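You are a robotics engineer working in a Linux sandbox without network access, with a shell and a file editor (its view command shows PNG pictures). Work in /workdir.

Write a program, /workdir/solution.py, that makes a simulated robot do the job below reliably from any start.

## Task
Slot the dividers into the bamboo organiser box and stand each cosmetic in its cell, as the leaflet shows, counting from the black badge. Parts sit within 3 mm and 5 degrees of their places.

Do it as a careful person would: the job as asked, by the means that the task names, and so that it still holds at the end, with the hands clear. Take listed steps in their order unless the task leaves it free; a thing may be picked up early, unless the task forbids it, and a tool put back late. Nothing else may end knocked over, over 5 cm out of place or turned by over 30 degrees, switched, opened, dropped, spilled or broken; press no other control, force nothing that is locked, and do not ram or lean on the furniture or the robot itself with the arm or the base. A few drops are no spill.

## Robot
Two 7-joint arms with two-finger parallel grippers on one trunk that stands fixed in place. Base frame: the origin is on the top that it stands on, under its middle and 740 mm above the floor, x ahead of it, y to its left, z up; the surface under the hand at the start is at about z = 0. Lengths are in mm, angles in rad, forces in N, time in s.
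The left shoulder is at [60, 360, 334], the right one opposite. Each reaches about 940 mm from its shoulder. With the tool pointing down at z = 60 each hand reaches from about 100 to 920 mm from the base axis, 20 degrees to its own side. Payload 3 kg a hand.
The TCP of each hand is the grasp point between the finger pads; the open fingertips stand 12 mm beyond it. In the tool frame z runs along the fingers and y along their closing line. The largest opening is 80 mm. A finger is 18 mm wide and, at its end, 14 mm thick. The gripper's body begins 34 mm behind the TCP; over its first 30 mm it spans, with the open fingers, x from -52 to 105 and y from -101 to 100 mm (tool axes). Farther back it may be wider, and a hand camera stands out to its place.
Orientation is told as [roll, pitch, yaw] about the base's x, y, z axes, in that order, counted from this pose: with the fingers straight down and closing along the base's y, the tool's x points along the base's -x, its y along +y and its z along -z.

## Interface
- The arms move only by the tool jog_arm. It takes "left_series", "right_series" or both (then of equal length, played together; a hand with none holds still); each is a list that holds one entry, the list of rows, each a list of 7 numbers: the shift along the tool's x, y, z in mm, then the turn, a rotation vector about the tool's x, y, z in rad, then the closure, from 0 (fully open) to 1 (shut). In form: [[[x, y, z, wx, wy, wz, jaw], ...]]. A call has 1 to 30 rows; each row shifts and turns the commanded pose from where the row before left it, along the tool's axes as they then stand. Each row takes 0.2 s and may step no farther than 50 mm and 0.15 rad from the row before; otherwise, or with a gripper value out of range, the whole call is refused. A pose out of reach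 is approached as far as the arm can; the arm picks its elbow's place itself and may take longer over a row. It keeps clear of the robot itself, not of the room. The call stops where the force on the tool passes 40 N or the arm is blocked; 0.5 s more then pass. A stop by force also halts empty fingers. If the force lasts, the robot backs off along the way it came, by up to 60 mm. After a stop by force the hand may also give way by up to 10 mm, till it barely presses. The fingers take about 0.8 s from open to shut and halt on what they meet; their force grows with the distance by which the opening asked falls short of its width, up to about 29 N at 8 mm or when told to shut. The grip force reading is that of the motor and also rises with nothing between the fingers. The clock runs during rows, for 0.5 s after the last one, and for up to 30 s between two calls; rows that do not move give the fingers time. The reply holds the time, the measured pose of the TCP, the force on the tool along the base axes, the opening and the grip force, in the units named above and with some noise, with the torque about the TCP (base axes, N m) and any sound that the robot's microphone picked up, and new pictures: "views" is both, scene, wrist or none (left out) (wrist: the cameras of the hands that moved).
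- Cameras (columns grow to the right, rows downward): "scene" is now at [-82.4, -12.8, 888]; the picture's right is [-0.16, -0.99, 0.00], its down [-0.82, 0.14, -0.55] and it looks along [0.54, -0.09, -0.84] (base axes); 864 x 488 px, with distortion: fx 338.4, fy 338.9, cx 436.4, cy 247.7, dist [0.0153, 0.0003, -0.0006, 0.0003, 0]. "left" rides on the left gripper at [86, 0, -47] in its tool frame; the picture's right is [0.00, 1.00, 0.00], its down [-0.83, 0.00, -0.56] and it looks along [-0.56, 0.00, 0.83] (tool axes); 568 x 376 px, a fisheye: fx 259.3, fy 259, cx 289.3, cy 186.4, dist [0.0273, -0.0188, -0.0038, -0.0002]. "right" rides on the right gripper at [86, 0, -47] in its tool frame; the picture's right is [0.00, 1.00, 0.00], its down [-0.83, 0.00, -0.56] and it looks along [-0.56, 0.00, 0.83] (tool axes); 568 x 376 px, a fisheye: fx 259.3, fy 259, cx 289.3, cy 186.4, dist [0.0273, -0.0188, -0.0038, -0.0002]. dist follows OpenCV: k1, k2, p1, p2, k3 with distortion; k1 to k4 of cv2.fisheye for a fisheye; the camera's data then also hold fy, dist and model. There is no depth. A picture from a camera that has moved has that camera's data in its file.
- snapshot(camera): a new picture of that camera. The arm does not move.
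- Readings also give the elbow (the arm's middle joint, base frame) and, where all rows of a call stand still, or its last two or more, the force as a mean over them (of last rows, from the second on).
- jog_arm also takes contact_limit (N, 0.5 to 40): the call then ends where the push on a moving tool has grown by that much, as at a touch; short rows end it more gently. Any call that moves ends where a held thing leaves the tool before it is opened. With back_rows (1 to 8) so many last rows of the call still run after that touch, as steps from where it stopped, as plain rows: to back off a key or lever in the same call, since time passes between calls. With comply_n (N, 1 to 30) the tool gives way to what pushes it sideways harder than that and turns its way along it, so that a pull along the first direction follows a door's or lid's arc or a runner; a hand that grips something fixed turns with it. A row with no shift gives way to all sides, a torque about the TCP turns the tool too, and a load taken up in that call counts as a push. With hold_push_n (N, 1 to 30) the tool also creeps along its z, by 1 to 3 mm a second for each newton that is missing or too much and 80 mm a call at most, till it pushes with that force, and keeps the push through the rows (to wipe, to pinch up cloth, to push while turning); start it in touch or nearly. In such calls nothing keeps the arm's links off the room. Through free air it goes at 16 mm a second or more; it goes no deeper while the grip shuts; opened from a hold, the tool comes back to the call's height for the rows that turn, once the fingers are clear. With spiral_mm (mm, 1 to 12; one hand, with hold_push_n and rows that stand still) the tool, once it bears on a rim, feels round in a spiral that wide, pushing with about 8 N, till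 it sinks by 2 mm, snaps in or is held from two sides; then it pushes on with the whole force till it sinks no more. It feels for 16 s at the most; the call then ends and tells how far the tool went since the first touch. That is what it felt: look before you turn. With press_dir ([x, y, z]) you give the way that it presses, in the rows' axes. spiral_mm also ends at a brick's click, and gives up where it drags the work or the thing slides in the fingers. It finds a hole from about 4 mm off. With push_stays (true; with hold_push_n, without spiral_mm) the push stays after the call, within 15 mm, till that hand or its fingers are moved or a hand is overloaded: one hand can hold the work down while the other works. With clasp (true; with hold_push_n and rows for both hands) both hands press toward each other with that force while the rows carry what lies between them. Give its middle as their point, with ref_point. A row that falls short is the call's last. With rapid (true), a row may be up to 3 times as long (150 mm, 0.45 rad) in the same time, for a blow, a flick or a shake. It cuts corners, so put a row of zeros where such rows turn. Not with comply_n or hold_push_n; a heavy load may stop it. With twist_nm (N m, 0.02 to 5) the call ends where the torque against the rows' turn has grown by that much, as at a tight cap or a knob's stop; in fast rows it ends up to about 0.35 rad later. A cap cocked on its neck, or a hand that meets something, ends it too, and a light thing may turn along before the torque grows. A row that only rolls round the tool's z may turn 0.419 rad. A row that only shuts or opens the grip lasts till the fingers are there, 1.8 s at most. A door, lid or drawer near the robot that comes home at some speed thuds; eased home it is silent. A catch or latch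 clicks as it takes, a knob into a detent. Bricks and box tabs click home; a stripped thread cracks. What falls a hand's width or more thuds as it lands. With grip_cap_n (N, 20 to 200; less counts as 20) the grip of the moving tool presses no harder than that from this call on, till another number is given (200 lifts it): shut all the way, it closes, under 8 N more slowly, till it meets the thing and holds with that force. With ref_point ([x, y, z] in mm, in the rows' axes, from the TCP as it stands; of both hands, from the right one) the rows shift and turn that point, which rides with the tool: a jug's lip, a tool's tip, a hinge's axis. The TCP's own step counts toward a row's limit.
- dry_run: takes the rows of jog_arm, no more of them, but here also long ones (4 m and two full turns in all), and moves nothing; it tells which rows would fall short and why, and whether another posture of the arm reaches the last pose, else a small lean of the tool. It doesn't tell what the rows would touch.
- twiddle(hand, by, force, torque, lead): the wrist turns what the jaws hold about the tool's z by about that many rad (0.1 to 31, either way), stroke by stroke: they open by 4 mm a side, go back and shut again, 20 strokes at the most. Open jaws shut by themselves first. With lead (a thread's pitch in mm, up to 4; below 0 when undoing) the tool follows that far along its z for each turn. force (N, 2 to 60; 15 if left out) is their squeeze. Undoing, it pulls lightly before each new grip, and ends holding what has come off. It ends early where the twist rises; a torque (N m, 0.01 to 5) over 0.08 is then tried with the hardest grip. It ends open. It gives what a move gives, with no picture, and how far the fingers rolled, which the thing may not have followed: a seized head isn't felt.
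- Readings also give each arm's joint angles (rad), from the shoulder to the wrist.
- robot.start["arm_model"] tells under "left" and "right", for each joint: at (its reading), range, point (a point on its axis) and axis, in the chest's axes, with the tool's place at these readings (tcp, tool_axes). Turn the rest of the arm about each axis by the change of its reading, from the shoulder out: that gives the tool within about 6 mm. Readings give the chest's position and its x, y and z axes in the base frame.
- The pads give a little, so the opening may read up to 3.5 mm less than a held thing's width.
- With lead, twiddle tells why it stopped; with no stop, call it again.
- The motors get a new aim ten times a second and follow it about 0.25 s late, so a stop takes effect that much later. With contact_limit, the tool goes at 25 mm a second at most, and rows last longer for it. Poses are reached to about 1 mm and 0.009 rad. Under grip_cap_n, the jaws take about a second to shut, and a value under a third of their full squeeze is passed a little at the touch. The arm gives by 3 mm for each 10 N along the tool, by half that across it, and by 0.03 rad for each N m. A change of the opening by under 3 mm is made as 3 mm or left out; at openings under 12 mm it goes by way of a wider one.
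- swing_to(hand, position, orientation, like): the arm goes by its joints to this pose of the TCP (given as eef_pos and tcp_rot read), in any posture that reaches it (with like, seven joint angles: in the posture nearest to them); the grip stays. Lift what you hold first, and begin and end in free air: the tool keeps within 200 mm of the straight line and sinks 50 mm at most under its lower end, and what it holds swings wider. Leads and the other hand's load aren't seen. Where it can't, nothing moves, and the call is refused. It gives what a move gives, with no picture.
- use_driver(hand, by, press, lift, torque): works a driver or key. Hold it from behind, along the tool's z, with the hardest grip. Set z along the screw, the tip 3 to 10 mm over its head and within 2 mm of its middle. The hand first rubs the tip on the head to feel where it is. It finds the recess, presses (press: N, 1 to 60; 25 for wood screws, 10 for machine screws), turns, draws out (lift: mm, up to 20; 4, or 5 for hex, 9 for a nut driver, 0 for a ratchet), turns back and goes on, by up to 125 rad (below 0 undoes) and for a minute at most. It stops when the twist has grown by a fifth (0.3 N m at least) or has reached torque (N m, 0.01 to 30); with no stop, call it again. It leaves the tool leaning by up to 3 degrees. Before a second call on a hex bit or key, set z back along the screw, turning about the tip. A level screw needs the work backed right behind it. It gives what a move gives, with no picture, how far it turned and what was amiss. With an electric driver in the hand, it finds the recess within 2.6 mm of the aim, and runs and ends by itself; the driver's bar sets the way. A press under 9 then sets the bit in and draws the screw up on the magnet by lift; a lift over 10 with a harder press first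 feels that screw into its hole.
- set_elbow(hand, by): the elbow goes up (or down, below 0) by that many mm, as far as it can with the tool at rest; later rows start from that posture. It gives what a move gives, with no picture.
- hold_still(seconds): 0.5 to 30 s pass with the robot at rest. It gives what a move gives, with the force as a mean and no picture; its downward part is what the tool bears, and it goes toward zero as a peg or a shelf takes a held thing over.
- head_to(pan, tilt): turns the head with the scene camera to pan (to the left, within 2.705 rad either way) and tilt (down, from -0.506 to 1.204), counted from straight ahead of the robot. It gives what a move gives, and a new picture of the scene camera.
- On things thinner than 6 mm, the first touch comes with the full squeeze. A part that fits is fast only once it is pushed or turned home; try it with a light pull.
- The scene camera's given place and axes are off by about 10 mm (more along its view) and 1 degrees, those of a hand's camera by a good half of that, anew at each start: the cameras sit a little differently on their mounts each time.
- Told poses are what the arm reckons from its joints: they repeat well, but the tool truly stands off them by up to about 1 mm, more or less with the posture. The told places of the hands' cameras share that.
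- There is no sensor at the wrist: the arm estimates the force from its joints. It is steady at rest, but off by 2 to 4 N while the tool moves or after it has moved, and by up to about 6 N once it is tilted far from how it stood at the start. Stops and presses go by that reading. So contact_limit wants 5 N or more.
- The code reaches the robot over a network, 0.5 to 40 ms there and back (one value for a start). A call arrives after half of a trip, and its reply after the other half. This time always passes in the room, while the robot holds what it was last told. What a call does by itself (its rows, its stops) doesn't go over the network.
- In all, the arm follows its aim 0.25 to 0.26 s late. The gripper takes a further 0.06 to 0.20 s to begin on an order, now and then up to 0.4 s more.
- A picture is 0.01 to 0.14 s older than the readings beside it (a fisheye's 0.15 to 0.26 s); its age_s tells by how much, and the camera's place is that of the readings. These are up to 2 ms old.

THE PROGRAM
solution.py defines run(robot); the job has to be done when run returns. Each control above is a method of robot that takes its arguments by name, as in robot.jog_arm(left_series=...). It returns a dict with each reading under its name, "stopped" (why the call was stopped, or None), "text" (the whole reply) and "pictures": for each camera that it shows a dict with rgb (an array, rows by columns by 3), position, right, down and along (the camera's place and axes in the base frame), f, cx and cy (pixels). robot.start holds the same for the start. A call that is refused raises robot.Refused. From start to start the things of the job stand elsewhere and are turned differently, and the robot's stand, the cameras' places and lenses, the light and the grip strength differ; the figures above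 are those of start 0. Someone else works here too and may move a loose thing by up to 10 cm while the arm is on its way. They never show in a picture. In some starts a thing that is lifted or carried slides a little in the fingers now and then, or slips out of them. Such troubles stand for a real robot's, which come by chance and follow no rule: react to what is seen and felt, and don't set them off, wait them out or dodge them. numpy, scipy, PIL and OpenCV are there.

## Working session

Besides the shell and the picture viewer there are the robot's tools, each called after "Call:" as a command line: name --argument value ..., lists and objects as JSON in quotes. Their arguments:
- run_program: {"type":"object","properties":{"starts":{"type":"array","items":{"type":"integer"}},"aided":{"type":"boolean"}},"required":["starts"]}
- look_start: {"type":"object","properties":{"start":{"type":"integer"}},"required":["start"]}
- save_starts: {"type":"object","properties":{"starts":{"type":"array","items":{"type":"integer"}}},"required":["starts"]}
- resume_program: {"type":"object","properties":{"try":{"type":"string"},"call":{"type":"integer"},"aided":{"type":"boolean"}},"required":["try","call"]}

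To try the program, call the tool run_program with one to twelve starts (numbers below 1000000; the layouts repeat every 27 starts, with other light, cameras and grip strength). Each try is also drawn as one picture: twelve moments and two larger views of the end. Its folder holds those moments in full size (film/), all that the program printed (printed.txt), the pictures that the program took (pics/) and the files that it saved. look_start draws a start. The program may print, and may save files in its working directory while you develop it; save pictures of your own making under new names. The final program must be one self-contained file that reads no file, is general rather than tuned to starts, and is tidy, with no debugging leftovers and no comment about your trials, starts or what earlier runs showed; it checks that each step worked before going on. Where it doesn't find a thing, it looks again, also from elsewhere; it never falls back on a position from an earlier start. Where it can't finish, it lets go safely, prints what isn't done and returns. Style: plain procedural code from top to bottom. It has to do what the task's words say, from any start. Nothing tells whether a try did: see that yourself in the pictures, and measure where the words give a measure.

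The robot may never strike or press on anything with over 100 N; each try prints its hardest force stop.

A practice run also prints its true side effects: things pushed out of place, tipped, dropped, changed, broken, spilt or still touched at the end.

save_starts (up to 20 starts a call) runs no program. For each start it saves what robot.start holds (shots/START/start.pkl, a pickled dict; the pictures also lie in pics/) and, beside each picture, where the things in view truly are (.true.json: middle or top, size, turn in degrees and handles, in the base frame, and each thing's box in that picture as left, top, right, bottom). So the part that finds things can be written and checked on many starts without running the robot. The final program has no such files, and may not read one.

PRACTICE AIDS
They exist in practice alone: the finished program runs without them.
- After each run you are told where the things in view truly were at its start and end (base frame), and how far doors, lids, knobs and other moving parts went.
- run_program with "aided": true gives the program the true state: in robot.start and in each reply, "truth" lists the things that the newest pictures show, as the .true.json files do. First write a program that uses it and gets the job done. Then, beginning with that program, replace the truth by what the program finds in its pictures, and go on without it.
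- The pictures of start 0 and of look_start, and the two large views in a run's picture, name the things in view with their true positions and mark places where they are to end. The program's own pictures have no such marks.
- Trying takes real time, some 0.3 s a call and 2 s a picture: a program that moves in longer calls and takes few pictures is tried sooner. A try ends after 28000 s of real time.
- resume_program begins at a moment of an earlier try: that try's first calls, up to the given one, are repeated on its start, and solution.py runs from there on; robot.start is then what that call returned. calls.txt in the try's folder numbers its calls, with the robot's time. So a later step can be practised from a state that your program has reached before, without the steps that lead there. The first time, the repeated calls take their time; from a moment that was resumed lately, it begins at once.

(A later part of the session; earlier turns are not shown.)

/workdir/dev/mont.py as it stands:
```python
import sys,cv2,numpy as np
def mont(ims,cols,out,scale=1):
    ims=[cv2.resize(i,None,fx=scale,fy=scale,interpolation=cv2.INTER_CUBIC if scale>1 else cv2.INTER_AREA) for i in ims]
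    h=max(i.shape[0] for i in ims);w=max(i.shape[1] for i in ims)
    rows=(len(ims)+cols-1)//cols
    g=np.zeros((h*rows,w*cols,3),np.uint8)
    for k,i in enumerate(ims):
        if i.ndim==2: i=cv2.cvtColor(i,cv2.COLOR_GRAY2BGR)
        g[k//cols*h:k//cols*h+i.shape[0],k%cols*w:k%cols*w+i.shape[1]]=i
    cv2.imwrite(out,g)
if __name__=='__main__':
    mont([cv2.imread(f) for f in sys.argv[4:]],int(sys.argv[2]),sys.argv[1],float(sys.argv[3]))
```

View /workdir/dev/m.png

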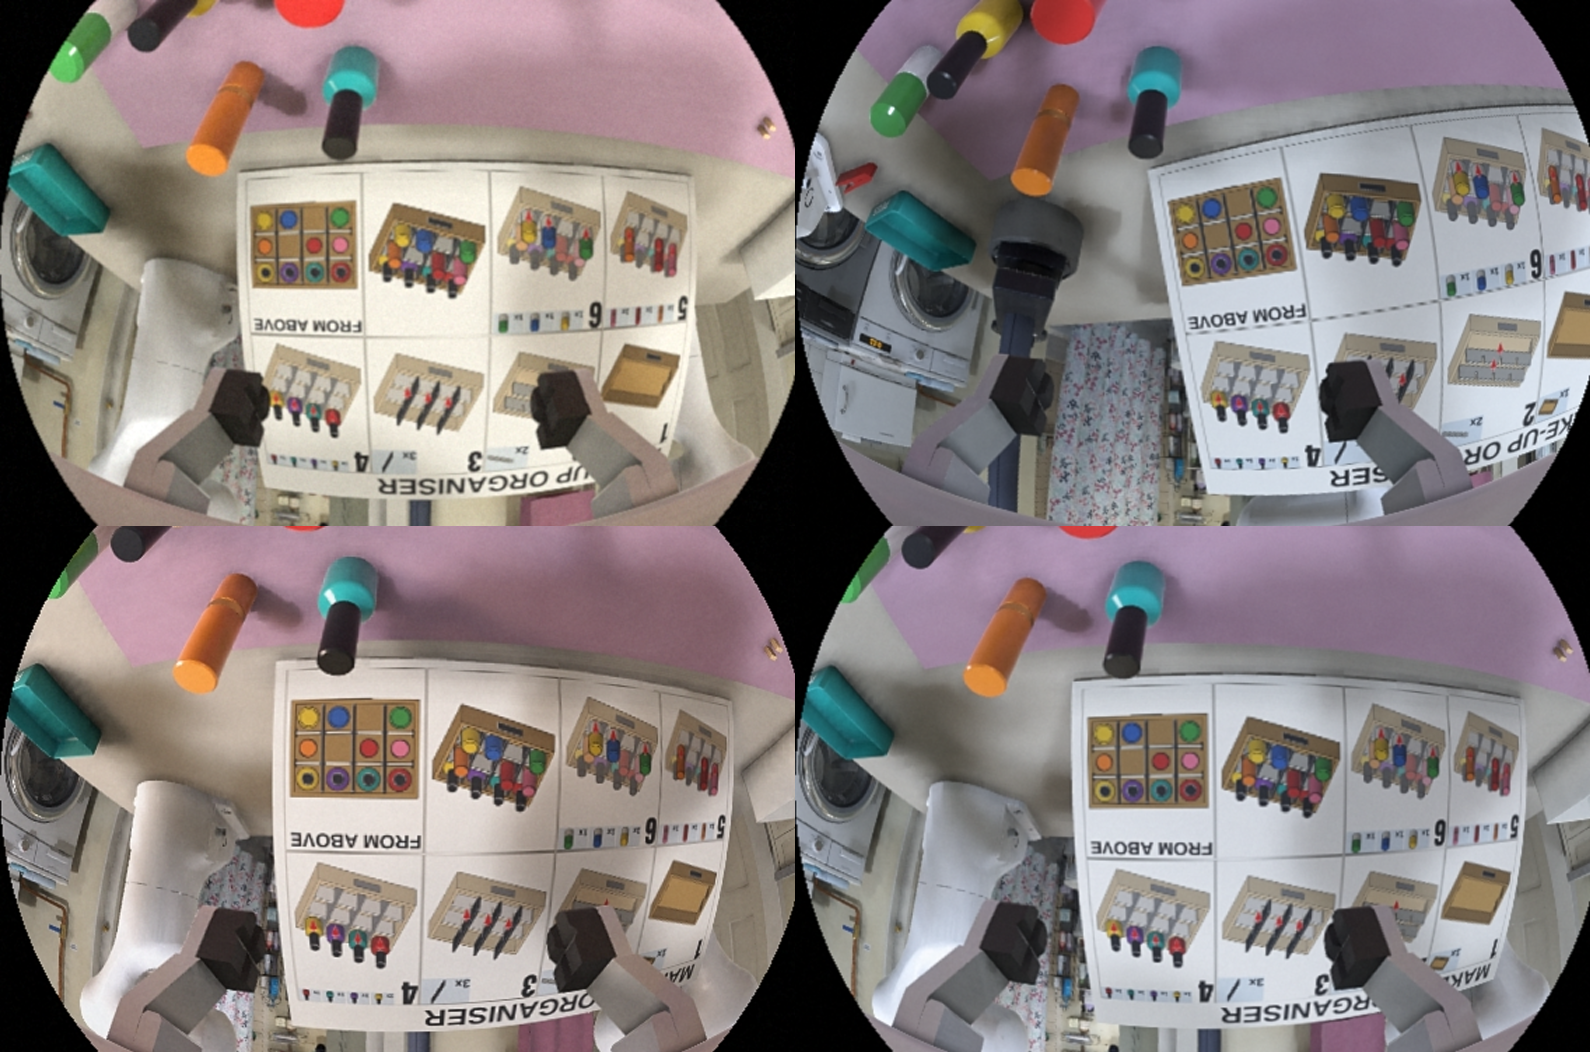

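```bash
cd /workdir && grep RES runs/007_start0/log.txt | cut -c1-100; python3 - <<'E'
import pickle,numpy as np
for s in (0,1,5,8,13,20):
    r=pickle.load(open(f'/workdir/shots/{s}/start.pkl','rb'))
    print(s,r['left_eef_pos'],r['right_eef_pos'],r['left_tcp_rot'],r['head pan, tilt'],r['chest position'],r['pictures']['scene']['rgb'].shape,r['pictures']['left']['rgb'].shape,round(r['pictures']['left']['f']))
print([k for k in r])
E
```

```text
  RES (0, 1) [579.7, -100.0, 88.2] [580.7, -99.9, 47.3] [2.2, -0.9, 0.1] [0.19, 0.21, -0.02] [('ba',
  RES (0, 2) [580.2, -98.0, 87.8] [580.4, -98.6, 72.6] [3.3, -0.8, -3.0] [0.09, 0.33, 0.02] [('ba', 
  RES (0, 3) [579.9, -97.6, 87.8] [580.8, -97.6, 65.7] [1.6, 0.8, 0.0] [-0.11, 0.12, 0.01] [('ba', [
  RES (0, -1) [579.8, -100.9, 88.4] [579.7, -101.3, 64.5] [0.2, -0.3, -0.7] [0.0, 0.07, -0.04] [('ba
  RES (0, -2) [579.5, -102.6, 88.1] [579.4, -102.2, 64.5] [3.6, 1.4, 1.3] [0.02, 0.26, 0.03] [('ba',
  RES (0, -3) [579.9, -103.2, 88.1] [580.1, -102.8, 64.3] [0.6, 2.3, 2.0] [-0.08, 0.08, -0.02] [('ba
  RES (1, 0) [580.5, -100.5, 87.9] [580.7, -100.4, 64.6] [2.1, -1.5, -0.9] [0.28, 0.25, -0.07] [('ba
  RES (2, 0) [581.6, -100.3, 87.9] [582.7, -99.8, 64.5] [1.0, -1.5, -0.5] [0.17, 0.09, 0.02] [('ba',
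  RES (3, 0) [582.8, -100.4, 88.0] [583.5, -100.3, 64.5] [3.2, -0.8, 0.1] [0.13, 0.38, -0.01] [('ba'
  RES (-2, 0) [577.9, -100.0, 87.7] [577.7, -100.3, 64.5] [2.6, -0.2, 1.7] [0.14, 0.21, -0.11] [('ba
  RES (-3, 0) [576.9, -100.1, 88.1] [577.2, -99.9, 64.7] [1.6, -0.9, 2.5] [-0.03, 0.15, -0.05] [('ba
  RES (0, 0) [579.5, -100.3, 87.7] [580.6, -100.2, 64.7] [0.7, 0.9, -0.1] [-0.19, 0.2, -0.01] [('ba'
  RES (0, 0) [540.2, -100.6, 88.1] [540.2, -100.5, 47.3] [3.5, -1.0, 0.8] [0.07, 0.4, 0.01] [('ba', 
  RES (1, 0) [561.5, -100.1, 87.9] [561.0, -100.0, 81.8] [1.2, 0.8, 2.6] [0.03, 0.23, 0.01] [('ba', 
  RES (2, 0) [562.0, -100.3, 88.7] [562.6, -99.2, 82.7] [3.2, 0.5, 0.3] [0.0, 0.3, 0.0] [('ba', [560
  RES (3, 0) [563.1, -100.3, 88.3] [564.0, -99.9, 82.4] [1.9, -0.6, 0.7] [0.17, 0.17, 0.03] [('ba', 
  RES (-1, 0) [558.7, -99.9, 88.1] [559.1, -100.0, 76.8] [3.6, -1.3, 1.6] [0.09, 0.24, -0.04] [('ba'
  RES (-2, 0) [558.1, -99.6, 87.6] [558.3, -100.2, 76.8] [2.1, -0.9, 2.9] [0.1, 0.14, 0.03] [('ba', 
  RES (-3, 0) [557.4, -99.6, 87.9] [557.6, -99.8, 77.0] [1.9, -0.5, 1.4] [0.17, 0.18, 0.01] [('ba', 
  RES (0, 1) [559.5, -99.1, 87.9] [560.4, -99.1, 82.3] [3.6, 1.1, -1.4] [-0.1, 0.37, 0.04] [('ba', [
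  RES (0, 2) [560.2, -98.3, 87.7] [560.8, -98.2, 83.2] [0.7, -0.4, -0.7] [0.12, 0.19, 0.11] [('ba', 
  RES (0, 3) [560.0, -96.7, 87.7] [560.8, -96.7, 83.5] [2.4, -0.2, -0.7] [-0.05, 0.21, 0.05] [('ba',
  RES (0, -2) [560.2, -101.5, 87.2] [560.2, -101.7, 81.4] [0.4, -0.2, -1.0] [0.02, 0.03, 0.11] [('ba
  RES (0, -3) [560.1, -102.8, 88.3] [560.4, -102.8, 83.7] [1.5, 1.0, -1.8] [-0.01, 0.26, 0.14] [('ba
  RES (0, 0) [559.7, -99.8, 87.8] [560.0, -99.9, 80.6] [2.3, -0.4, 0.7] [0.12, 0.18, 0.02] [('ba', [
  RES push [560.6, -191.9, 52.8] [1.8, -6.1, 3.6] [('ba', [558.0, -95.0, 29.0], 90.0, 0), ('lo', [58
0 [651.1, 217.3, 290.7] [592.8, -321.8, 359.3] [0.0, 0.0, 0.0] [-0.164, 0.988] [0.0, -0.1, 334.1] (488, 864, 3) (376, 568, 3) 259
1 [541.7, 279.1, 334.1] [557.9, -169.8, 283.5] [0.0, 0.0, 0.0] [-0.07, 1.033] [-0.0, 0.0, 334.0] (488, 864, 3) (376, 568, 3) 259
5 [566.9, 250.8, 348.1] [599.0, -308.3, 358.5] [0.0, 0.0, 0.0] [-0.173, 0.984] [-0.1, 0.0, 333.9] (488, 864, 3) (376, 568, 3) 259
8 [486.1, 276.7, 258.9] [511.8, -247.5, 330.3] [0.0, 0.002, -0.002] [-0.482, 0.955] [-0.1, 0.1, 333.8] (488, 864, 3) (376, 568, 3) 259
13 [646.1, 230.6, 288.6] [568.2, -186.8, 287.7] [0.0, 0.0, -0.002] [-0.255, 0.998] [-0.1, 0.1, 334.0] (488, 864, 3) (376, 568, 3) 259
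20 [521.1, 158.4, 336.0] [538.1, -269.2, 289.9] [0.0, 0.0, 0.0] [-0.29, 1.009] [0.0, 0.1, 333.9] (488, 864, 3) (376, 568, 3) 259
['stopped', 'text', 'clock', 'left_eef_pos', 'left_tcp_rot', 'left_force', 'left_wrist_torque', 'left_finger_gap', 'left_finger_force', 'left_joint angles', 'left_elbow', 'right_eef_pos', 'right_tcp_rot', 'right_force', 'right_wrist_torque', 'right_finger_gap', 'right_finger_force', 'right_joint angles', 'right_elbow', 'chest position', 'chest axes', 'head pan, tilt', 'pictures', 'arm_model']
```

```bash
mkdir -p /workdir/src && cd /workdir && cat > src/a_model.py <<'E'
"""Slots the dividers into the bamboo organiser and stands each cosmetic in its cell.

The hand cameras are calibrated on the rim of the empty box, the plan is read from the leaflet
and the parts are found by fitting their shapes to pictures. Lengths are in mm, angles in rad,
and a pose is a 4 x 4 matrix. `job` holds all that is known of the robot and the table.
"""
import itertools
from types import SimpleNamespace

import cv2
import numpy as np
from scipy import ndimage
from scipy.spatial.transform import Rotation

UP = np.array([0.0, 0.0, 1.0])
POINT_DOWN = np.diag([-1.0, 1.0, -1.0, 1.0])

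# The box has its origin in the middle of its rim and its badge on the -y wall.
BOX_HEIGHT = 42.0
BOX_DEPTH = 36.0
BOX_OUTER = (84.0, 64.0)
BOX_INNER = (78.0, 58.0)
CELLS = [(x, y) for y in (40, 0, -40) for x in (-60, -20, 20, 60)]
STEPS = ("long divider", "short divider", "varnish", "lipstick", "balm")

# Dividers: half length, colour, notches along the length, the edge they open to, slots (x, y, yaw).
DIVIDERS = {
    "long divider": (77.5, "white", (-40, 0, 40), 1, [(0, 20, 0), (0, -20, 0)]),
    "short divider": (57.5, "black", (-20, 20), -1, [(x, 0, np.pi / 2) for x in (0, -40, 40)]),
}
# Cosmetics: the profile from foot to top as (radius, height, colour of the stretch up to there).
PROFILES = {
    "varnish": [(0, 0, None), (14.7, 0, "own"), (14.7, 29, "own"), (8.2, 36, "own"),
                (8.2, 74, "black"), (0, 74, "black")],
    "lipstick": [(0, 0, None), (11.7, 0, "own"), (11.7, 24, "own"), (11.7, 32, "other"),
                 (11.7, 76, "own"), (0, 76, "own")],
    "balm": [(0, 0, None), (14.3, 0, "white"), (14.3, 28, "white"), (14.3, 59, "own"),
             (12.0, 62, "own"), (0, 62, "own")],
}
# Hue in degrees and least saturation, in a picture that is balanced on the mat.
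HUES = {"pink": (-45, -5, 0.32), "red": (-14, 11, 0.55), "orange": (11, 30, 0.53),
        "yellow": (33, 70, 0.45), "green": (85, 145, 0.25), "teal": (150, 203, 0.25),
        "blue": (205, 255, 0.27), "purple": (258, 312, 0.33)}
LABELS = ["other", "mat", "white", "black", *HUES]
MAT_COLOUR = np.array([1.112, 0.890, 1.0])


# ---------------------------------------------------------------- geometry

def pose(place=(0, 0, 0), turn=(0, 0, 0)):
    frame = np.eye(4)
    frame[:3, :3] = Rotation.from_rotvec(turn).as_matrix()
    frame[:3, 3] = place
    return frame


def tool_pose(place, yaw, pitch=0.0, roll=0.0):
    return pose(place, (0, 0, yaw)) @ pose(turn=(roll, pitch, 0)) @ POINT_DOWN


def out_of(frame, points):
    return np.asarray(points) @ frame[:3, :3].T + frame[:3, 3]


def into(frame, points):
    return (points - frame[:3, 3]) @ frame[:3, :3]


def between(first, second):
    """The second pose as seen from the first."""
    return np.linalg.solve(first, second)


def unit(vectors):
    return vectors / (np.linalg.norm(vectors, axis=-1, keepdims=True) + 1e-9)


def turn_of(frame):
    return Rotation.from_matrix(frame[:3, :3]).as_rotvec()


def yaw_of(frame):
    return np.arctan2(frame[1, 0], frame[0, 0])


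def tilt_of(frame):
    return np.arccos(np.clip(frame[2, 2], -1, 1))


def wrapped(angle):
    return (angle + np.pi) % (2 * np.pi) - np.pi


def spaced(low, high, step):
    return np.linspace(low, high, int(np.ceil(abs(high - low) / step)) + 1)


def lattice(xs, ys, zs):
    return np.stack(np.meshgrid(xs, ys, zs, indexing="ij"), -1).astype(float)


def block_points(low, high, step):
    return lattice(*[spaced(a, b, step) for a, b in zip(low, high)]).reshape(-1, 3)


# ---------------------------------------------------------------- shapes

def new_thing(kind, colour, blocks, skin, edges, sides=(), **more):
    """A thing's shape in its own frame.

    blocks: corner pairs that enclose it. skin: rows of point, normal and label. edges: rows of
    point, the normals of the two faces that meet there and label. sides: rows of height, radius
    and label along a round wall.
    """
    return SimpleNamespace(
        kind=kind, colour=colour, blocks=np.array(blocks, float), skin=np.array(skin, float),
        edges=np.array(edges, float), sides=np.array(sides, float).reshape(-1, 3),
        pose=None, goal=None, placed=False, tries=0, **more)


def new_obstacle(kind, low, high, step, frame):
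    thing = new_thing(kind, None, [(low, high)], block_points(low, high, step), [])
    thing.pose = frame
    return thing


def new_box():
    (a, b), (c, d) = BOX_OUTER, BOX_INNER
    walls = [((x0, y0, -BOX_HEIGHT), (x1, y1, 0)) for x0, x1, y0, y1 in
             ((-a, a, -b, -d), (-a, a, d, b), (-a, -c, -d, d), (c, a, -d, d))]
    edges = []
    for (half_x, half_y), facing in ((BOX_OUTER, 1), (BOX_INNER, -1)):
        for side in (-1, 1):
            edges += [(x, side * half_y, 0, 0, side * facing, 0, *UP, 0)
                      for x in spaced(4 - half_x, half_x - 4, 3)]
            edges += [(side * half_x, y, 0, side * facing, 0, 0, *UP, 0)
                      for y in spaced(4 - half_y, half_y - 4, 3)]
    skin = np.vstack([block_points(*wall, 6) for wall in walls])
    return new_thing("box", "bamboo", walls, skin, edges)


def new_divider(kind):
    half, colour, notches, notch_side, _ = DIVIDERS[kind]
    label = LABELS.index(colour)
    skin, edges = [], []
    for x in spaced(3 - half, half - 3, 5):
        whole = min(abs(x - notch) for notch in notches) > 5
        for side in (-1, 1):
            if whole or side != notch_side:
                skin.append((x, 0, 18 * side, 0, 0, side, label))
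                for face in (-1, 1):
                    skin += [(x, 2 * face, z * side, 0, face, 0, label) for z in (4, 13)]
                    edges.append((x, 2 * face, 18 * side, 0, face, 0, 0, 0, side, label))
    for end, side in itertools.product((-1, 1), repeat=2):
        skin += [(end * half, 0, z * side, end, 0, 0, label) for z in (4, 10, 16)]
        edges += [(end * half, 2 * side, z, end, 0, 0, 0, side, 0, label) for z in spaced(-15, 15, 3)]
        edges += [(end * half, y, 18 * side, end, 0, 0, 0, 0, side, label) for y in spaced(-1, 1, 0.4)]
    return new_thing(kind, colour, [((-half, -2, -18), (half, 2, 18))], skin, edges,
                     height=36.0, half=half)


def new_cosmetic(kind, colour):
    profile = PROFILES[kind]
    height = profile[-1][1]
    corners = np.array([(radius, z - height / 2) for radius, z, _ in profile])
    normals = unit(np.diff(corners, axis=0))[:, ::-1] * (1, -1)
    spokes = [np.array([[np.cos(a), 0], [np.sin(a), 0], [0, 1]]) for a in np.arange(20) * np.pi / 10]
    blocks, skin, edges, sides = [], [], [], []
    for i, (low, high, normal) in enumerate(zip(corners, corners[1:], normals)):
        label = LABELS.index(profile[i + 1][2].replace("own", colour))
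        count = int(np.ceil(np.linalg.norm(high - low) / 6))
        for share in (np.arange(count) + 0.5) / count:
            skin += [(*spoke @ (low + share * (high - low)), *spoke @ normal, label) for spoke in spokes]
        if high[1] > low[1]:
            radius = (low[0] + high[0]) / 2
            blocks.append(((-radius, -radius, low[1]), (radius, radius, high[1])))
        if low[0] == high[0]:
            sides += [(z, low[0], label) for z in spaced(low[1] + 3, high[1] - 3, 3)]
        if i and normals[i - 1] @ (high - low) < 0:
            edges += [(*spoke @ low, *spoke @ normals[i - 1], *spoke @ normal, label) for spoke in spokes]
    return new_thing(kind, colour, blocks, skin, edges, sides,
                     height=float(height), half=corners[:, 0].max())


def name_of(thing):
    return f"{thing.colour} {thing.kind}"


def others(job, *left_out):
    """All things whose place is known, but for the given ones."""
    return [thing for thing in (job.box, *job.parts, *job.fixtures)
            if thing.pose is not None and not any(thing is other for other in left_out)]


E
cat > src/b_vision.py <<'E'
# ---------------------------------------------------------------- pictures

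def hue_and_saturation(image):
    hsv = cv2.cvtColor(image.astype(np.float32), cv2.COLOR_RGB2HSV)
    return (hsv[..., 0] + 46) % 360 - 46, hsv[..., 1]


def mat_coloured(rgb):
    red, green, blue = np.moveaxis(rgb / (rgb.mean(-1, keepdims=True) + 1), -1, 0)
    magenta = (red + blue) / 2 - green
    return ((magenta > 0.09) & (magenta < 0.25) & (red - blue > -0.15) & (red - blue < 0.45)
            & (rgb.mean(-1) > 45))


def label_pixels(image):
    hue, saturation = hue_and_saturation(image)
    value = image.max(-1)
    magenta = (image[..., 0] + image[..., 2] - 2 * image[..., 1]) / (2 * image.mean(-1) + 1e-3)
    labels = np.zeros(value.shape, np.uint8)
    labels[(magenta > 0.09) & (saturation < 0.4)] = LABELS.index("mat")
    labels[(magenta <= 0.09) & (saturation < 0.3)] = LABELS.index("white")
    labels[value < 0.56] = LABELS.index("black")
    for colour, (low, high, least) in HUES.items():
        vivid = (saturation > least) & (saturation * value > 0.2)
        labels[(hue >= low) & (hue < high) & vivid] = LABELS.index(colour)
    return labels


def new_view(picture, camera):
    """Balances a picture on the mat's colour and labels its pixels."""
    raw = cv2.GaussianBlur(picture["rgb"].astype(np.float32), (0, 0), 0.6)
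    smooth = cv2.GaussianBlur(raw, (0, 0), 0.8)
    mat = smooth[mat_coloured(smooth) & (smooth.max(-1) < 245)]
    if len(mat) > 2500:
        camera.gain = (MAT_COLOUR / np.median(mat, axis=0)).astype(np.float32)
    axes = np.stack([picture["right"], picture["down"], picture["along"]], 1)
    view = SimpleNamespace(
        camera=camera, told=pose(picture["position"], Rotation.from_matrix(axes).as_rotvec()),
        focal=np.array([picture["f"], picture.get("fy", picture["f"])]),
        centre=np.array([picture["cx"], picture["cy"]]), dist=picture.get("dist", [0] * 4),
        fisheye=picture.get("model") == "fisheye", gain=camera.gain,
        image=raw * camera.gain, labels=label_pixels(smooth * camera.gain))
    view.pose = view.told @ camera.mount
    view.valid = np.pad(np.ones(np.subtract(raw.shape[:2], 4), bool), 2)
    if view.fisheye:
        rows, columns = np.indices(view.valid.shape)
        view.valid &= np.hypot(columns - view.centre[0], rows - view.centre[1]) < 1.03 * view.focal[0]
        fingertip = project(view, out_of(view.told, (0, 30, 92)))
        view.valid &= rows < fingertip[1] - 8
    return view


def project(view, points):
    local = into(view.pose, points)
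    radius = np.hypot(local[..., 0], local[..., 1]) + 1e-9
    if view.fisheye:
        spread, terms = np.arctan2(radius, local[..., 2]), view.dist[:4]
    else:
        spread, terms = np.minimum(radius / np.maximum(local[..., 2], 1), 3), view.dist[:2]
    scale = spread * np.polyval([*terms[::-1], 1], np.minimum(spread ** 2, 2.5)) / radius
    return view.centre + view.focal * local[..., :2] * scale[..., None]


def labels_at(view, points):
    """The labels of the pixels that show these points, and which of the points are in view."""
    rows, columns = view.labels.shape
    pixels = np.clip(np.rint(project(view, points)), 0, (columns - 1, rows - 1)).astype(int)
    return view.labels[pixels[..., 1], pixels[..., 0]], view.valid[pixels[..., 1], pixels[..., 0]]


def colours_at(view, points):
    """The colours seen at a two-dimensional array of points."""
    return cv2.remap(view.image, project(view, points).astype(np.float32), None, cv2.INTER_CUBIC)


def in_sight(job, view, points, thing=None):
    """Which points are in the picture and not hidden by any known thing but the given one."""
    visible = labels_at(view, points)[1]
    for other in others(job, thing):
        if not visible.any():
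            break
        start = into(other.pose, points)[:, None, None]
        ray = into(other.pose, view.pose[:3, 3]) - start + 1e-9
        hits = (other.blocks - start) / ray
        enter, leave = hits.min(2).max(-1), hits.max(2).min(-1)
        visible &= ~((enter < leave) & (leave > 0.01) & (enter < 1)).any(1)
    return visible


# ---------------------------------------------------------------- fitting shapes to pictures

def outline(job, view, thing, frame):
    """Visible points of a thing's outline, the outward directions across it, and their labels."""
    eye = into(frame, view.pose[:3, 3])
    points, first, second, labels = np.split(thing.edges, (3, 6, 9), axis=1)
    across = unit(np.cross(np.cross(first, second), eye - points))
    if thing is job.box:
        across *= np.sign((across * first).sum(1))[:, None]
        rows = np.hstack([points, across, labels])
    else:
        across *= np.sign((across * (first + second)).sum(1))[:, None]
        rim = (first * (eye - points)).sum(1) * (second * (eye - points)).sum(1) < 0
        rows = np.hstack([points, across, labels])[rim]
    heights, radii, labels = thing.sides[thing.sides[:, 1] < 0.8 * np.hypot(*eye[:2])].T
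    for side in (-1, 1):
        angle = np.arctan2(eye[1], eye[0]) + side * np.arccos(radii / (np.hypot(*eye[:2]) + 1e-9))
        cos, sin = np.cos(angle), np.sin(angle)
        rows = np.vstack([rows, np.stack([radii * cos, radii * sin, heights, cos, sin, 0 * cos, labels], 1)])
    rows = rows[in_sight(job, view, out_of(frame, rows[:, :3]), thing)]
    return out_of(frame, rows[:, :3]), rows[:, 3:6] @ frame[:3, :3].T, rows[:, 6]


def match_edges(job, view, thing, frame, reach):
    """Looks up to `reach` pixels across the outline for the true edges.

    Gives the points that found one, the directions across (scaled to pixels per mm), the offsets
    in pixels and the number of points that were tried.
    """
    points, across, labels = outline(job, view, thing, frame)
    if not len(points):
        return points, across, labels, 0
    pixel = np.linalg.norm(points - view.pose[:3, 3], axis=1, keepdims=True) / view.focal[0]
    step = max(0.25, reach / 16)
    offsets = np.arange(-reach - 4 * step, reach + 4.5 * step, step)
    line = points[:, None] + offsets[:, None] * (across * pixel)[:, None]
    colours = colours_at(view, line)
    drop = colours[:, :-8] - colours[:, 8:]
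    strength = np.linalg.norm(drop, axis=-1)
    if reach > 2 and thing is job.box:
        strength = drop[..., 1] - drop[..., 2]
    elif reach > 2:
        own = ndimage.uniform_filter1d(1.0 * (labels_at(view, line)[0] == labels[:, None]), 7)
        strength = np.minimum(strength, 0.4) * (0.15 + own[:, :-8] - own[:, 8:])
    strength = ndimage.gaussian_filter1d(strength * (1 - 0.15 * (offsets[4:-4] / reach) ** 2), 1)
    best = np.clip(strength.argmax(1), 1, strength.shape[1] - 2)
    before, peak, after = (strength[np.arange(len(best)), best + k] for k in (-1, 0, 1))
    found = (peak > 0.05) & (peak > before) & (peak >= after)
    offset = offsets[best + 4] + step * (after - before) / np.maximum(4 * peak - 2 * (before + after), 1e-6)
    return points[found], (across / pixel)[found], offset[found], len(points)


def solve_robustly(slopes, offsets, scale, drift, spread):
    """The step that explains most offsets, while drift plus step stays within about `spread`."""
    step = np.zeros(len(spread))
    stiffness = 1 / np.square(spread)
    for loosening in (4, 3, 2, 1, 1, 1):
        weighted = slopes.T / ((scale * loosening) ** 2 + (offsets - slopes @ step) ** 2) / 4
        step = np.linalg.solve(weighted @ slopes + np.diag(stiffness), weighted @ offsets - stiffness * drift)
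    return step


def shifted(frame, step):
    """A pose moved by a shift and a turn about its own origin, both in base axes."""
    return pose(frame[:3, 3] + step[:3], step[3:6]) @ pose(-frame[:3, 3]) @ frame


ON_TABLE = (30, 30, 0.01, 1e-4, 1e-4, 0.3)
ANY_WAY = (10, 10, 10, 0.4, 0.4, 0.4)


def fit(job, views, thing, frame, spread, reaches=(10, 6, 4, 2, 2), axes=np.eye(3)):
    """Moves a pose onto the edges in the pictures. `spread` tells how freely it may shift along
    and turn about each of `axes`. Gives the pose and the share of the outline that matches."""
    drift, match = np.zeros(6), 0.0
    for reach in reaches:
        *found, tried = zip(*[match_edges(job, view, thing, frame, reach) for view in views])
        points, across, offsets = map(np.concatenate, found)
        if len(points) < 8:
            return frame, 0.0
        slopes = np.hstack([across @ axes, np.cross(points - frame[:3, 3], across) @ axes])
        step = solve_robustly(slopes, offsets, reach / 5, drift, spread)
        frame = shifted(frame, np.r_[axes @ step[:3], axes @ step[3:]])
        drift += step
        match = np.sum(np.abs(offsets - slopes @ step) < 1.2) / sum(tried)
    return frame, match


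def fit_mount(job, views, camera):
    """Fits the camera's seat on its hand together with the pose of the box."""
    spread = (100, 100, 100, 1e-4, 1e-4, 1, 6, 6, 6, 0.012, 0.012, 0.012)
    box = job.box
    for reach in (20, 20, 14, 10, 6, 4, 3, 2, 2, 2):
        slopes, offsets = [], []
        for view in views:
            points, across, offset, _ = match_edges(job, view, box, box.pose, reach)
            eye, axes = view.pose[:3, 3], view.pose[:3, :3]
            slopes.append(np.hstack([across, np.cross(points - box.pose[:3, 3], across),
                                     -across @ axes, -np.cross(points - eye, across) @ axes]))
            offsets.append(offset)
        drift = np.r_[np.zeros(6), camera.mount[:3, 3], turn_of(camera.mount)]
        step = solve_robustly(np.vstack(slopes), np.concatenate(offsets), reach / 5, drift, spread)
        box.pose = shifted(box.pose, step[:6] * (1, 1, 1, 0, 0, 1))
        camera.mount = camera.mount @ pose(step[6:9], step[9:])
        for view in views:
            view.pose = view.told @ camera.mount


def likeness(job, views, thing, frame):
    """How well the colours in and round the outline agree with the thing being at this pose,
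    from 0 to 1, or None where too little of it would be seen."""
    points, normals = out_of(frame, thing.skin[:, :3]), thing.skin[:, 3:6] @ frame[:3, :3].T
    wanted, agreeing, spilling = [], [], []
    for view in views:
        facing = (normals * unit(view.pose[:3, 3] - points)).sum(1) > 0.25
        facing[facing] = in_sight(job, view, points[facing], thing)
        wanted += list(thing.skin[facing, 6])
        agreeing += list(labels_at(view, points[facing])[0] == thing.skin[facing, 6])
        rim, across, labels = outline(job, view, thing, frame)
        spilling += list(labels_at(view, rim + 4 * across)[0] == labels)
    wanted, agreeing = np.array(wanted), np.array(agreeing)
    if np.sum(wanted == LABELS.index(thing.colour)) < 12 or len(spilling) < 12:
        return None
    shares = [agreeing[wanted == label].mean() for label in set(wanted)
              if label and np.sum(wanted == label) >= 12]
    return np.prod(shares) ** (1 / len(shares)) * (1 - np.mean(spilling))


E
cat > dev/off.py <<'E'
import sys,glob,pickle,time
sys.path.insert(0,'/workdir/dev')
for f in sorted(glob.glob('/workdir/src/[a-y]_*.py')): exec(compile(open(f).read(),f,'exec'))
from mont import mont
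np.set_printoptions(precision=2,suppress=True,linewidth=200)
COLS=['red','teal','purple','yellow','pink','red','orange','green','blue','yellow']
KIND={'nail varnish':'varnish','lipstick tube':'lipstick','balm stick':'balm'}
def cam(): return SimpleNamespace(mount=np.eye(4),gain=np.full(3,1/140,np.float32))
def truejob(T):
    job=SimpleNamespace(box=new_box(),parts=[],fixtures=[],level=8.0); k=0
    for t in T:
        P=pose(t['centre'],(0,0,np.radians(t['yaw'])))
        if 'box' in t['name']: job.box.pose=P@pose((0,0,21)); continue
        if 'div' in t['name']: th=new_divider(t['name'])
        else: th=new_cosmetic(KIND[t['name']],COLS[k]); k+=1
        th.pose=P; job.parts.append(th)
    return job
PAL=np.array([[90,60,30],[230,170,210],[255,255,255],[0,0,0],[255,60,160],[255,0,0],[255,128,0],[255,255,0],[0,200,0],[0,200,200],[0,0,255],[130,0,200]],np.uint8)[:,::-1]
def bgr(v): return np.clip(v.image/v.gain,0,255).astype(np.uint8)[...,::-1].copy()
def labimg(v): return (PAL[v.labels]*np.where(v.valid,1,.4)[...,None]).astype(np.uint8)
def draw(job,v,things,s=2):
    im=cv2.resize(bgr(v),None,fx=s,fy=s,interpolation=cv2.INTER_CUBIC)
    for t in things:
        if t.pose is None or not len(t.edges): continue
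        for u in project(v,outline(job,v,t,t.pose)[0]): cv2.circle(im,tuple(np.rint((u+.5)*s-.5).astype(int).tolist()),1,(0,255,0),-1)
    return im
def load6(s):
    out=pickle.load(open(f'/workdir/runs/006_start{s}/out.pkl','rb')); job=truejob(out[0]['truth']); cams={h:cam() for h in('left','right','scene')}
    cal=pickle.load(open('/workdir/dev/cal.pkl','rb'))
    for h in('left','right'): cams[h].mount=pose(cal[s,h][:3],cal[s,h][3:])
    def V(r):
        h=list(r['pictures'])[0]; return new_view(r['pictures'][h],cams[h])
    return out,job,cams,V
E
cat > dev/t.py <<'E'
exec(open('/workdir/dev/off.py').read())
res={}; ims=[]
for s in (0,1,2,3,7,10):
    out,job,cams,V=load6(s); B=job.box.pose.copy(); parts=job.parts; job.parts=[]
    for h in('right','left'):
        cams[h].mount=np.eye(4); job.box.pose=B@pose((5,-4,-5),(0,0,.04)); t=time.time()
        vs=[V(r) for r in out if r['tag']=='calib' and h in r['pictures']]
        fit_mount(job,vs,cams[h]); d=between(B,job.box.pose); res[s,h]=np.r_[cams[h].mount[:3,3],turn_of(cams[h].mount)]
        print(s,h,d[:3,3],np.degrees(yaw_of(d)).round(2),cams[h].mount[:3,3],np.degrees(turn_of(cams[h].mount)),[round(fit(job,[v],job.box,job.box.pose,ON_TABLE)[1],2) for v in vs],round(time.time()-t,1))
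    ims+=[bgr(vs[1]),labimg(vs[1])][1:]+[labimg(V(out[2]))]
pickle.dump(res,open('/workdir/dev/cal.pkl','wb'))
mont(ims,3,'/workdir/dev/m.png')
E
python3 dev/t.py
```

```text
0 right [-0.04  0.2  -0.31] 0.04 [ 2.05  1.47 -1.27] [ 0.1  -0.29  0.03] [np.float64(1.0), np.float64(0.99), np.float64(1.0), np.float64(0.99)] 0.3
0 left [ 0.37  0.34 -1.06] -0.11 [-0.94 -8.92 -0.42] [-0.05 -0.4   0.1 ] [np.float64(0.99), np.float64(0.98), np.float64(0.99), np.float64(0.99)] 0.2
1 right [0.62 0.01 0.07] 0.27 [-2.63 -4.12 -5.28] [-0.69  0.43 -0.03] [np.float64(1.0), np.float64(0.99), np.float64(1.0), np.float64(1.0)] 0.2
1 left [ 0.52 -0.26 -0.19] -0.02 [-3.86  4.48 -2.53] [0.12 0.33 0.06] [np.float64(0.99), np.float64(0.99), np.float64(0.99), np.float64(0.98)] 0.2
2 right [ 0.77  0.15 -0.06] -0.3 [ 4.89 -4.3   3.15] [ 0.46 -0.36  0.1 ] [np.float64(1.0), np.float64(1.0), np.float64(1.0), np.float64(0.99)] 0.2
2 left [-0.02 -0.41 -0.13] -0.23 [-6.07  0.2  -4.35] [-0.22  0.39  0.23] [np.float64(1.0), np.float64(0.99), np.float64(0.99), np.float64(0.98)] 0.2
3 right [0.22 0.58 0.24] -0.02 [0.24 1.01 8.93] [-0.37 -0.39  0.12] [np.float64(1.0), np.float64(1.0), np.float64(1.0), np.float64(0.99)] 0.2
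3 left [-0.38  0.32 -0.49] -0.1 [-2.94  2.82  4.31] [-0.09  0.18 -0.25] [np.float64(0.99), np.float64(0.99), np.float64(0.99), np.float64(1.0)] 0.2
7 right [ 0.2   0.04 -0.25] 0.25 [3.01 5.3  1.42] [-0.39  0.12 -0.39] [np.float64(1.0), np.float64(1.0), np.float64(0.99), np.float64(1.0)] 0.2
7 left [-0.41 -0.13 -0.16] 0.23 [-1.96  1.73  2.57] [ 0.12 -0.03  0.15] [np.float64(0.99), np.float64(0.99), np.float64(0.99), np.float64(0.98)] 0.2
10 right [ 0.33 -0.32 -0.79] -0.01 [3.42 1.14 7.41] [-0.38  0.26 -0.24] [np.float64(1.0), np.float64(1.0), np.float64(1.0), np.float64(0.99)] 0.2
10 left [-0.01 -0.45 -0.45] 0.06 [-4.04  0.87 -0.31] [ 0.93 -0.08 -0.04] [np.float64(0.99), np.float64(0.98), np.float64(0.99), np.float64(0.98)] 0.2
```

View /workdir/dev/m.png

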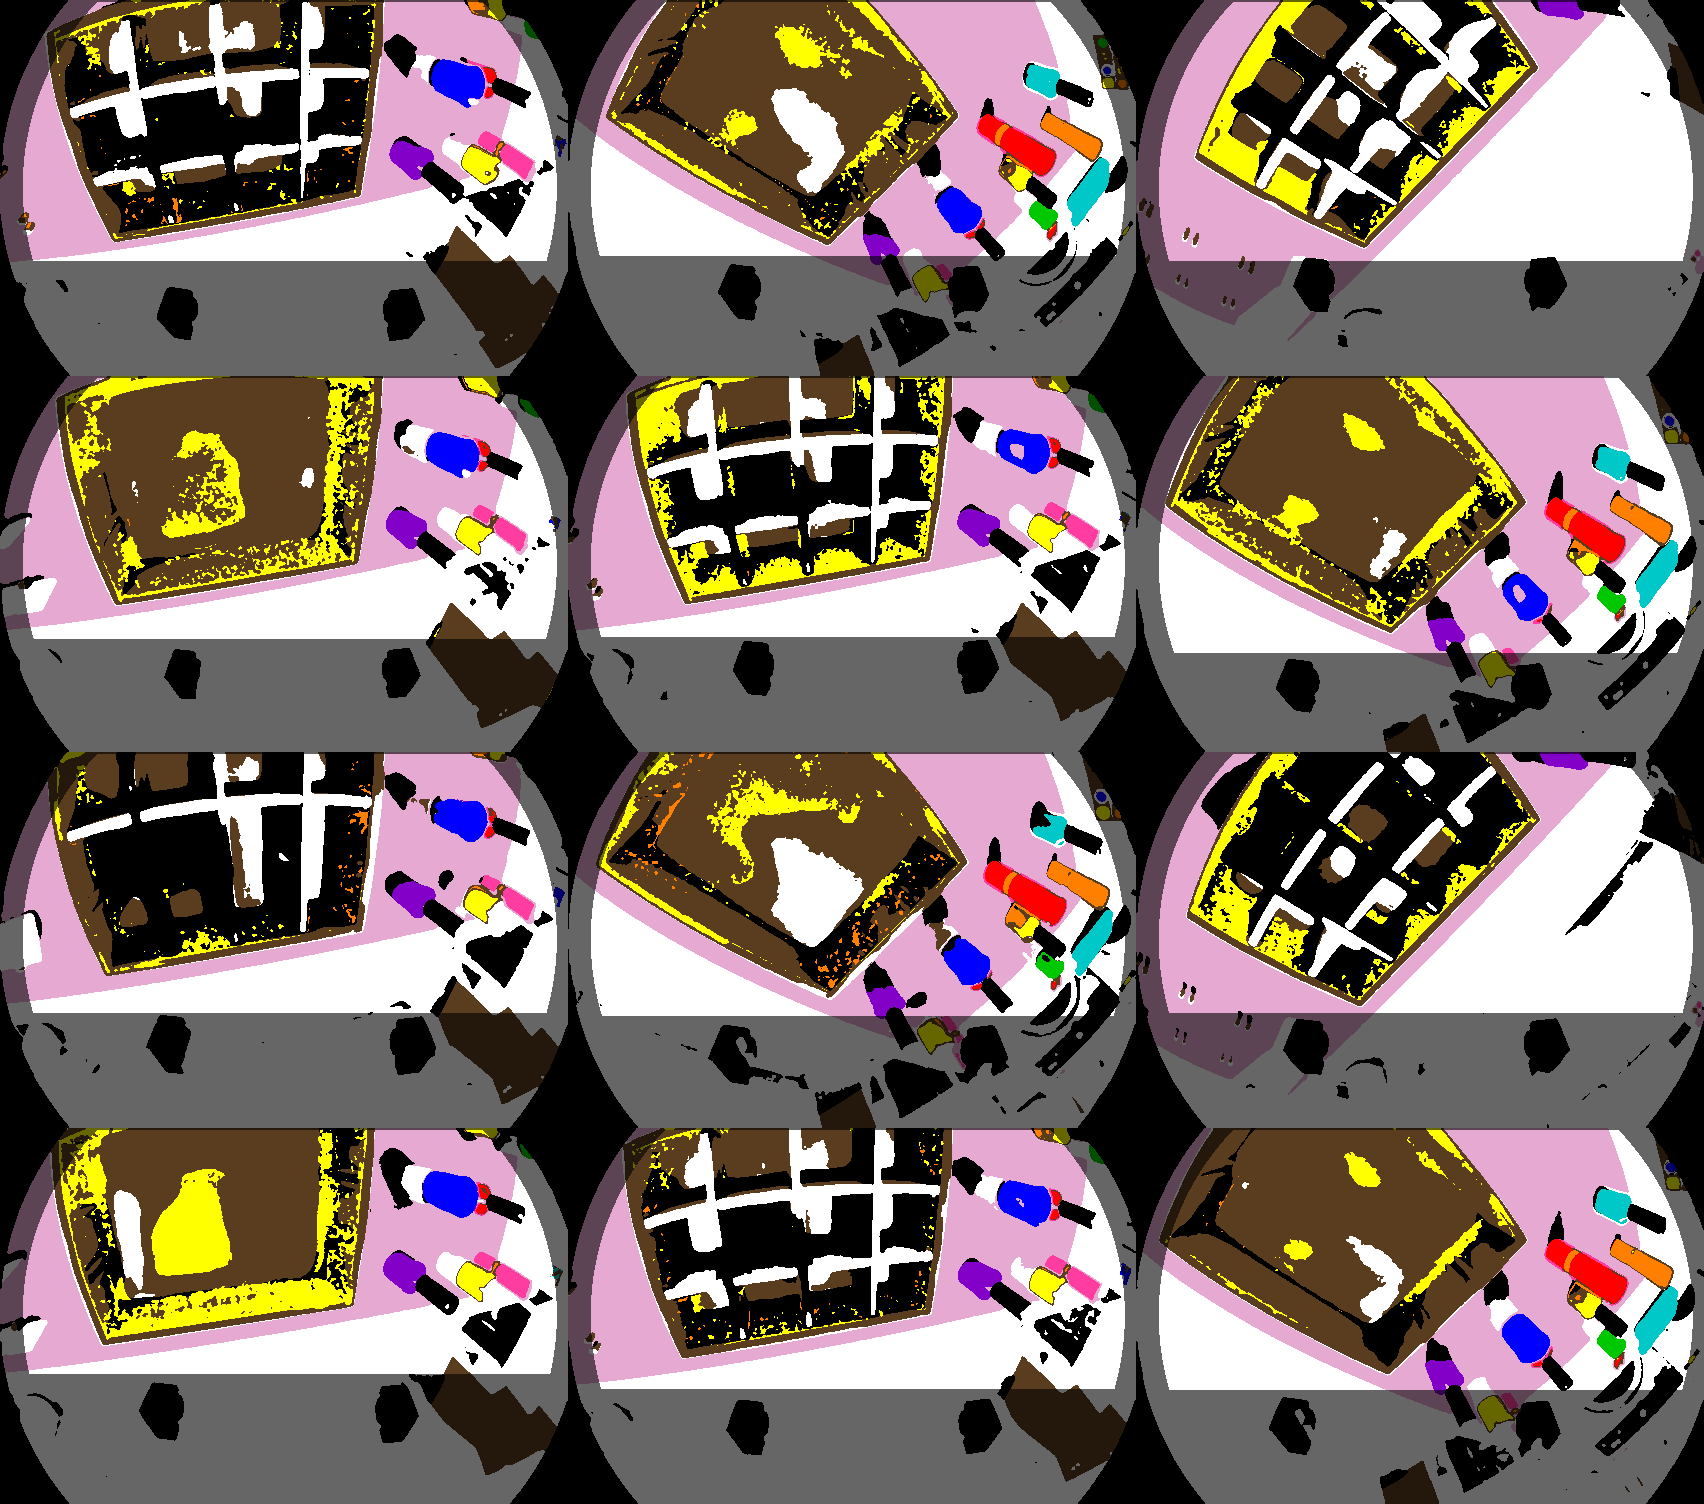

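```bash
cd /workdir && python3 - <<'E'
import re
a=open('src/a_model.py').read(); b=open('src/b_vision.py').read()
a=a.replace('''LABELS = ["other", "mat", "white", "black", *HUES]''','''# Colour labels are bits, so that a pixel of doubtful colour can carry two.
LABELS = {"other": 0, **{name: 1 << i for i, name in enumerate(["mat", "white", "black", *HUES])}}''')
a=a.replace('''HUES = {"pink": (-45, -5, 0.32), "red": (-14, 11, 0.55), "orange": (11, 30, 0.53),
        "yellow": (33, 70, 0.45), "green": (85, 145, 0.25), "teal": (150, 203, 0.25),
        "blue": (205, 255, 0.27), "purple": (258, 312, 0.33)}''','''HUES = {"pink": (-45, 0, 0.3, 0.6), "red": (-14, 12, 0.53, 1), "orange": (11, 34, 0.53, 1),
        "yellow": (30, 70, 0.4, 1), "green": (85, 145, 0.25, 1), "teal": (150, 203, 0.2, 1),
        "blue": (205, 257, 0.25, 1), "purple": (255, 314, 0.33, 1)}''').replace("# Hue in degrees and least saturation,","# Ranges of hue (degrees) and saturation,")
a=a.replace('LABELS.index(colour)','LABELS[colour]').replace('LABELS.index(profile[i + 1][2].replace("own", colour))','LABELS[profile[i + 1][2].replace("own", colour)]')
i=b.index('    labels = np.zeros(value.shape, np.uint8)'); j=b.index('def new_view')
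b=b[:i]+'''    masks = {"mat": (magenta > 0.09) & (saturation < 0.36),
             "white": (magenta < 0.1) & (saturation < 0.33) & (value > 0.45),
             "black": ((value < 0.5) | ((value < 0.85) & (magenta < 0.09))) & (saturation < 0.45)}
    for colour, (low, high, least, most) in HUES.items():
        masks[colour] = ((hue >= low) & (hue < high) & (saturation > least) & (saturation <= most)
                         & (saturation * value > 0.13))
    return sum(LABELS[name] * mask for name, mask in masks.items()).astype(np.uint16)


'''+b[j:]
b=b.replace('rows[:, 3:6] @ frame[:3, :3].T, rows[:, 6]','rows[:, 3:6] @ frame[:3, :3].T, rows[:, 6].astype(int)')
b=b.replace('(labels_at(view, line)[0] == labels[:, None])','(labels_at(view, line)[0] & labels[:, None] > 0)')
b=b.replace('''        wanted += list(thing.skin[facing, 6])
        agreeing += list(labels_at(view, points[facing])[0] == thing.skin[facing, 6])''','''        labels = thing.skin[facing, 6].astype(int)
        wanted += list(labels)
        agreeing += list(labels_at(view, points[facing])[0] & labels > 0)''').replace('rim + 4 * across)[0] == labels)','rim + 4 * across)[0] & labels > 0)').replace('LABELS.index(thing.colour)','LABELS[thing.colour]')
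open('src/a_model.py','w').write(a); open('src/b_vision.py','w').write(b)
E
cat > dev/t.py <<'E'
exec(open('/workdir/dev/off.py').read())
import collections
R=collections.defaultdict(list); ims=[]; rng=np.random.default_rng(0)
for s in (0,1,7,10):
    out,job,cams,V=load6(s); B=job.box.pose.copy(); cur=None
    for r in out:
        if r['tag'][3:] not in('hover','held','done'): continue
        v=V(r); h=list(r['pictures'])[0]; st=r['state']; tcp=pose(st[h+'_eef_pos'],Rotation.from_euler('xyz',st[h+'_tcp_rot']).as_rotvec())@POINT_DOWN
        sp=ON_TABLE; ax=np.eye(3)
        if 'hover' in r['tag']:
            cur=min(job.parts,key=lambda t:np.linalg.norm(t.pose[:2,3]-tcp[:2,3]))
        else:
            c=[t for t in r['truth'] if KIND.get(t['name'],t['name'])==cur.kind]
            t=min(c,key=lambda t:np.linalg.norm(t['centre'][:2]-tcp[:2,3])); cur.pose=pose(t['centre'],(0,0,np.radians(t['yaw'])))
            if 'held' in r['tag']: sp=(2,.7,4,.01,.04,.01); ax=tcp[:3,:3]
            f,m=fit(job,[v],job.box,B@pose((2,-2,0)),ON_TABLE); d=between(B,f); R['box',r['tag']].append([*d[:3,3],np.degrees(yaw_of(d)),0,m,0])
        n=np.r_[rng.normal(size=2)*(2 if 'held' not in r['tag'] else .3),0,0,0,0]
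        f,m=fit(job,[v],cur,shifted(cur.pose,n),sp,axes=ax); l=likeness(job,[v],cur,f)
        R[cur.kind,r['tag']].append([*((f[:3,3]-cur.pose[:3,3])@tcp[:3,:3]),np.degrees(yaw_of(between(cur.pose,f))),np.degrees(tilt_of(f)),m,-1 if l is None else l])
        if s==0 and len(R[cur.kind,r['tag']])==2: ims.append(draw(job,v,[cur])[:600,420:720])
for k in sorted(R): a=np.array(R[k]); print(f'{k[0]:14}{k[1]:9}',a.mean(0),a.std(0)[:5],a.min(0)[5:])
mont(ims,6,'/workdir/dev/m.png')
E
python3 dev/t.py
```

```text
balm          cosdone   [-0.04  0.15  0.   -0.    0.    0.87  0.66] [0.88 0.39 0.   0.   0.  ] [0.75 0.38]
balm          cosheld   [ 0.53 -0.25 -1.92 -0.    0.93  0.94  0.74] [0.6  0.42 0.85 0.   0.32] [0.83 0.57]
balm          coshover  [-0.38 -0.01  0.   -0.    0.    0.88  0.91] [0.56 0.53 0.   0.   0.  ] [0.69 0.86]
box           cosdone   [-0.04 -0.16 -0.    0.04  0.    0.96  0.  ] [0.49 0.39 0.   0.14 0.  ] [0.84 0.  ]
box           cosheld   [ 0.26  0.12 -0.    0.08  0.    0.88  0.  ] [0.57 0.71 0.   0.19 0.  ] [0.62 0.  ]
box           divdone   [ 0.33 -0.29 -0.    0.2   0.    0.96  0.  ] [0.46 0.38 0.   0.18 0.  ] [0.87 0.  ]
box           divheld   [ 0.32 -0.12 -0.    0.14  0.    0.94  0.  ] [0.41 0.33 0.   0.21 0.  ] [0.85 0.  ]
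lipstick      cosdone   [ 0.33 -0.06 -0.   -0.    0.    0.84  0.69] [0.91 0.3  0.   0.   0.  ] [0.67 0.59]
lipstick      cosheld   [ 0.66  0.   -1.67 -0.    0.65  0.9   0.83] [0.85 0.42 0.94 0.   0.31] [0.73 0.7 ]
lipstick      coshover  [ 0.07 -0.15  0.   -0.    0.    0.91  0.93] [0.71 0.45 0.   0.   0.  ] [0.83 0.82]
long divider  divdone   [-1.1  -0.44 -0.   -0.45  0.    0.86  0.72] [0.83 0.56 0.   1.58 0.  ] [0.44 0.24]
long divider  divheld   [-0.5  -0.24 -0.95  0.17  0.32  0.98 -1.  ] [0.29 0.35 1.04 0.18 0.21] [ 0.93 -1.  ]
long divider  divhover  [-0.83 -0.07  0.    0.1   0.    0.98  0.98] [0.7  0.25 0.   0.19 0.  ] [0.88 0.93]
short divider divdone   [-1.25 -0.08 -0.    0.08  0.    0.85  0.56] [2.61 0.51 0.   0.24 0.  ] [0.73 0.45]
short divider divheld   [-0.61 -0.09 -1.15  0.12  0.73  0.93 -1.  ] [0.22 0.18 1.06 0.24 0.3 ] [ 0.81 -1.  ]
short divider divhover  [-1.92  0.6  -0.   -0.55  0.    0.83  0.7 ] [1.97 2.18 0.01 1.73 0.  ] [0.35 0.53]
varnish       cosdone   [ 0.2  -0.22 -0.   -0.    0.    0.77  0.6 ] [0.68 0.44 0.   0.   0.  ] [0.69 0.44]
varnish       cosheld   [ 0.83 -0.17 -1.81 -0.01  1.1   0.94  0.84] [0.59 0.15 0.74 0.   0.45] [0.74 0.65]
varnish       coshover  [-0.09 -0.03  0.    0.    0.    0.84  0.82] [0.69 0.48 0.   0.   0.  ] [0.76 0.66]
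```

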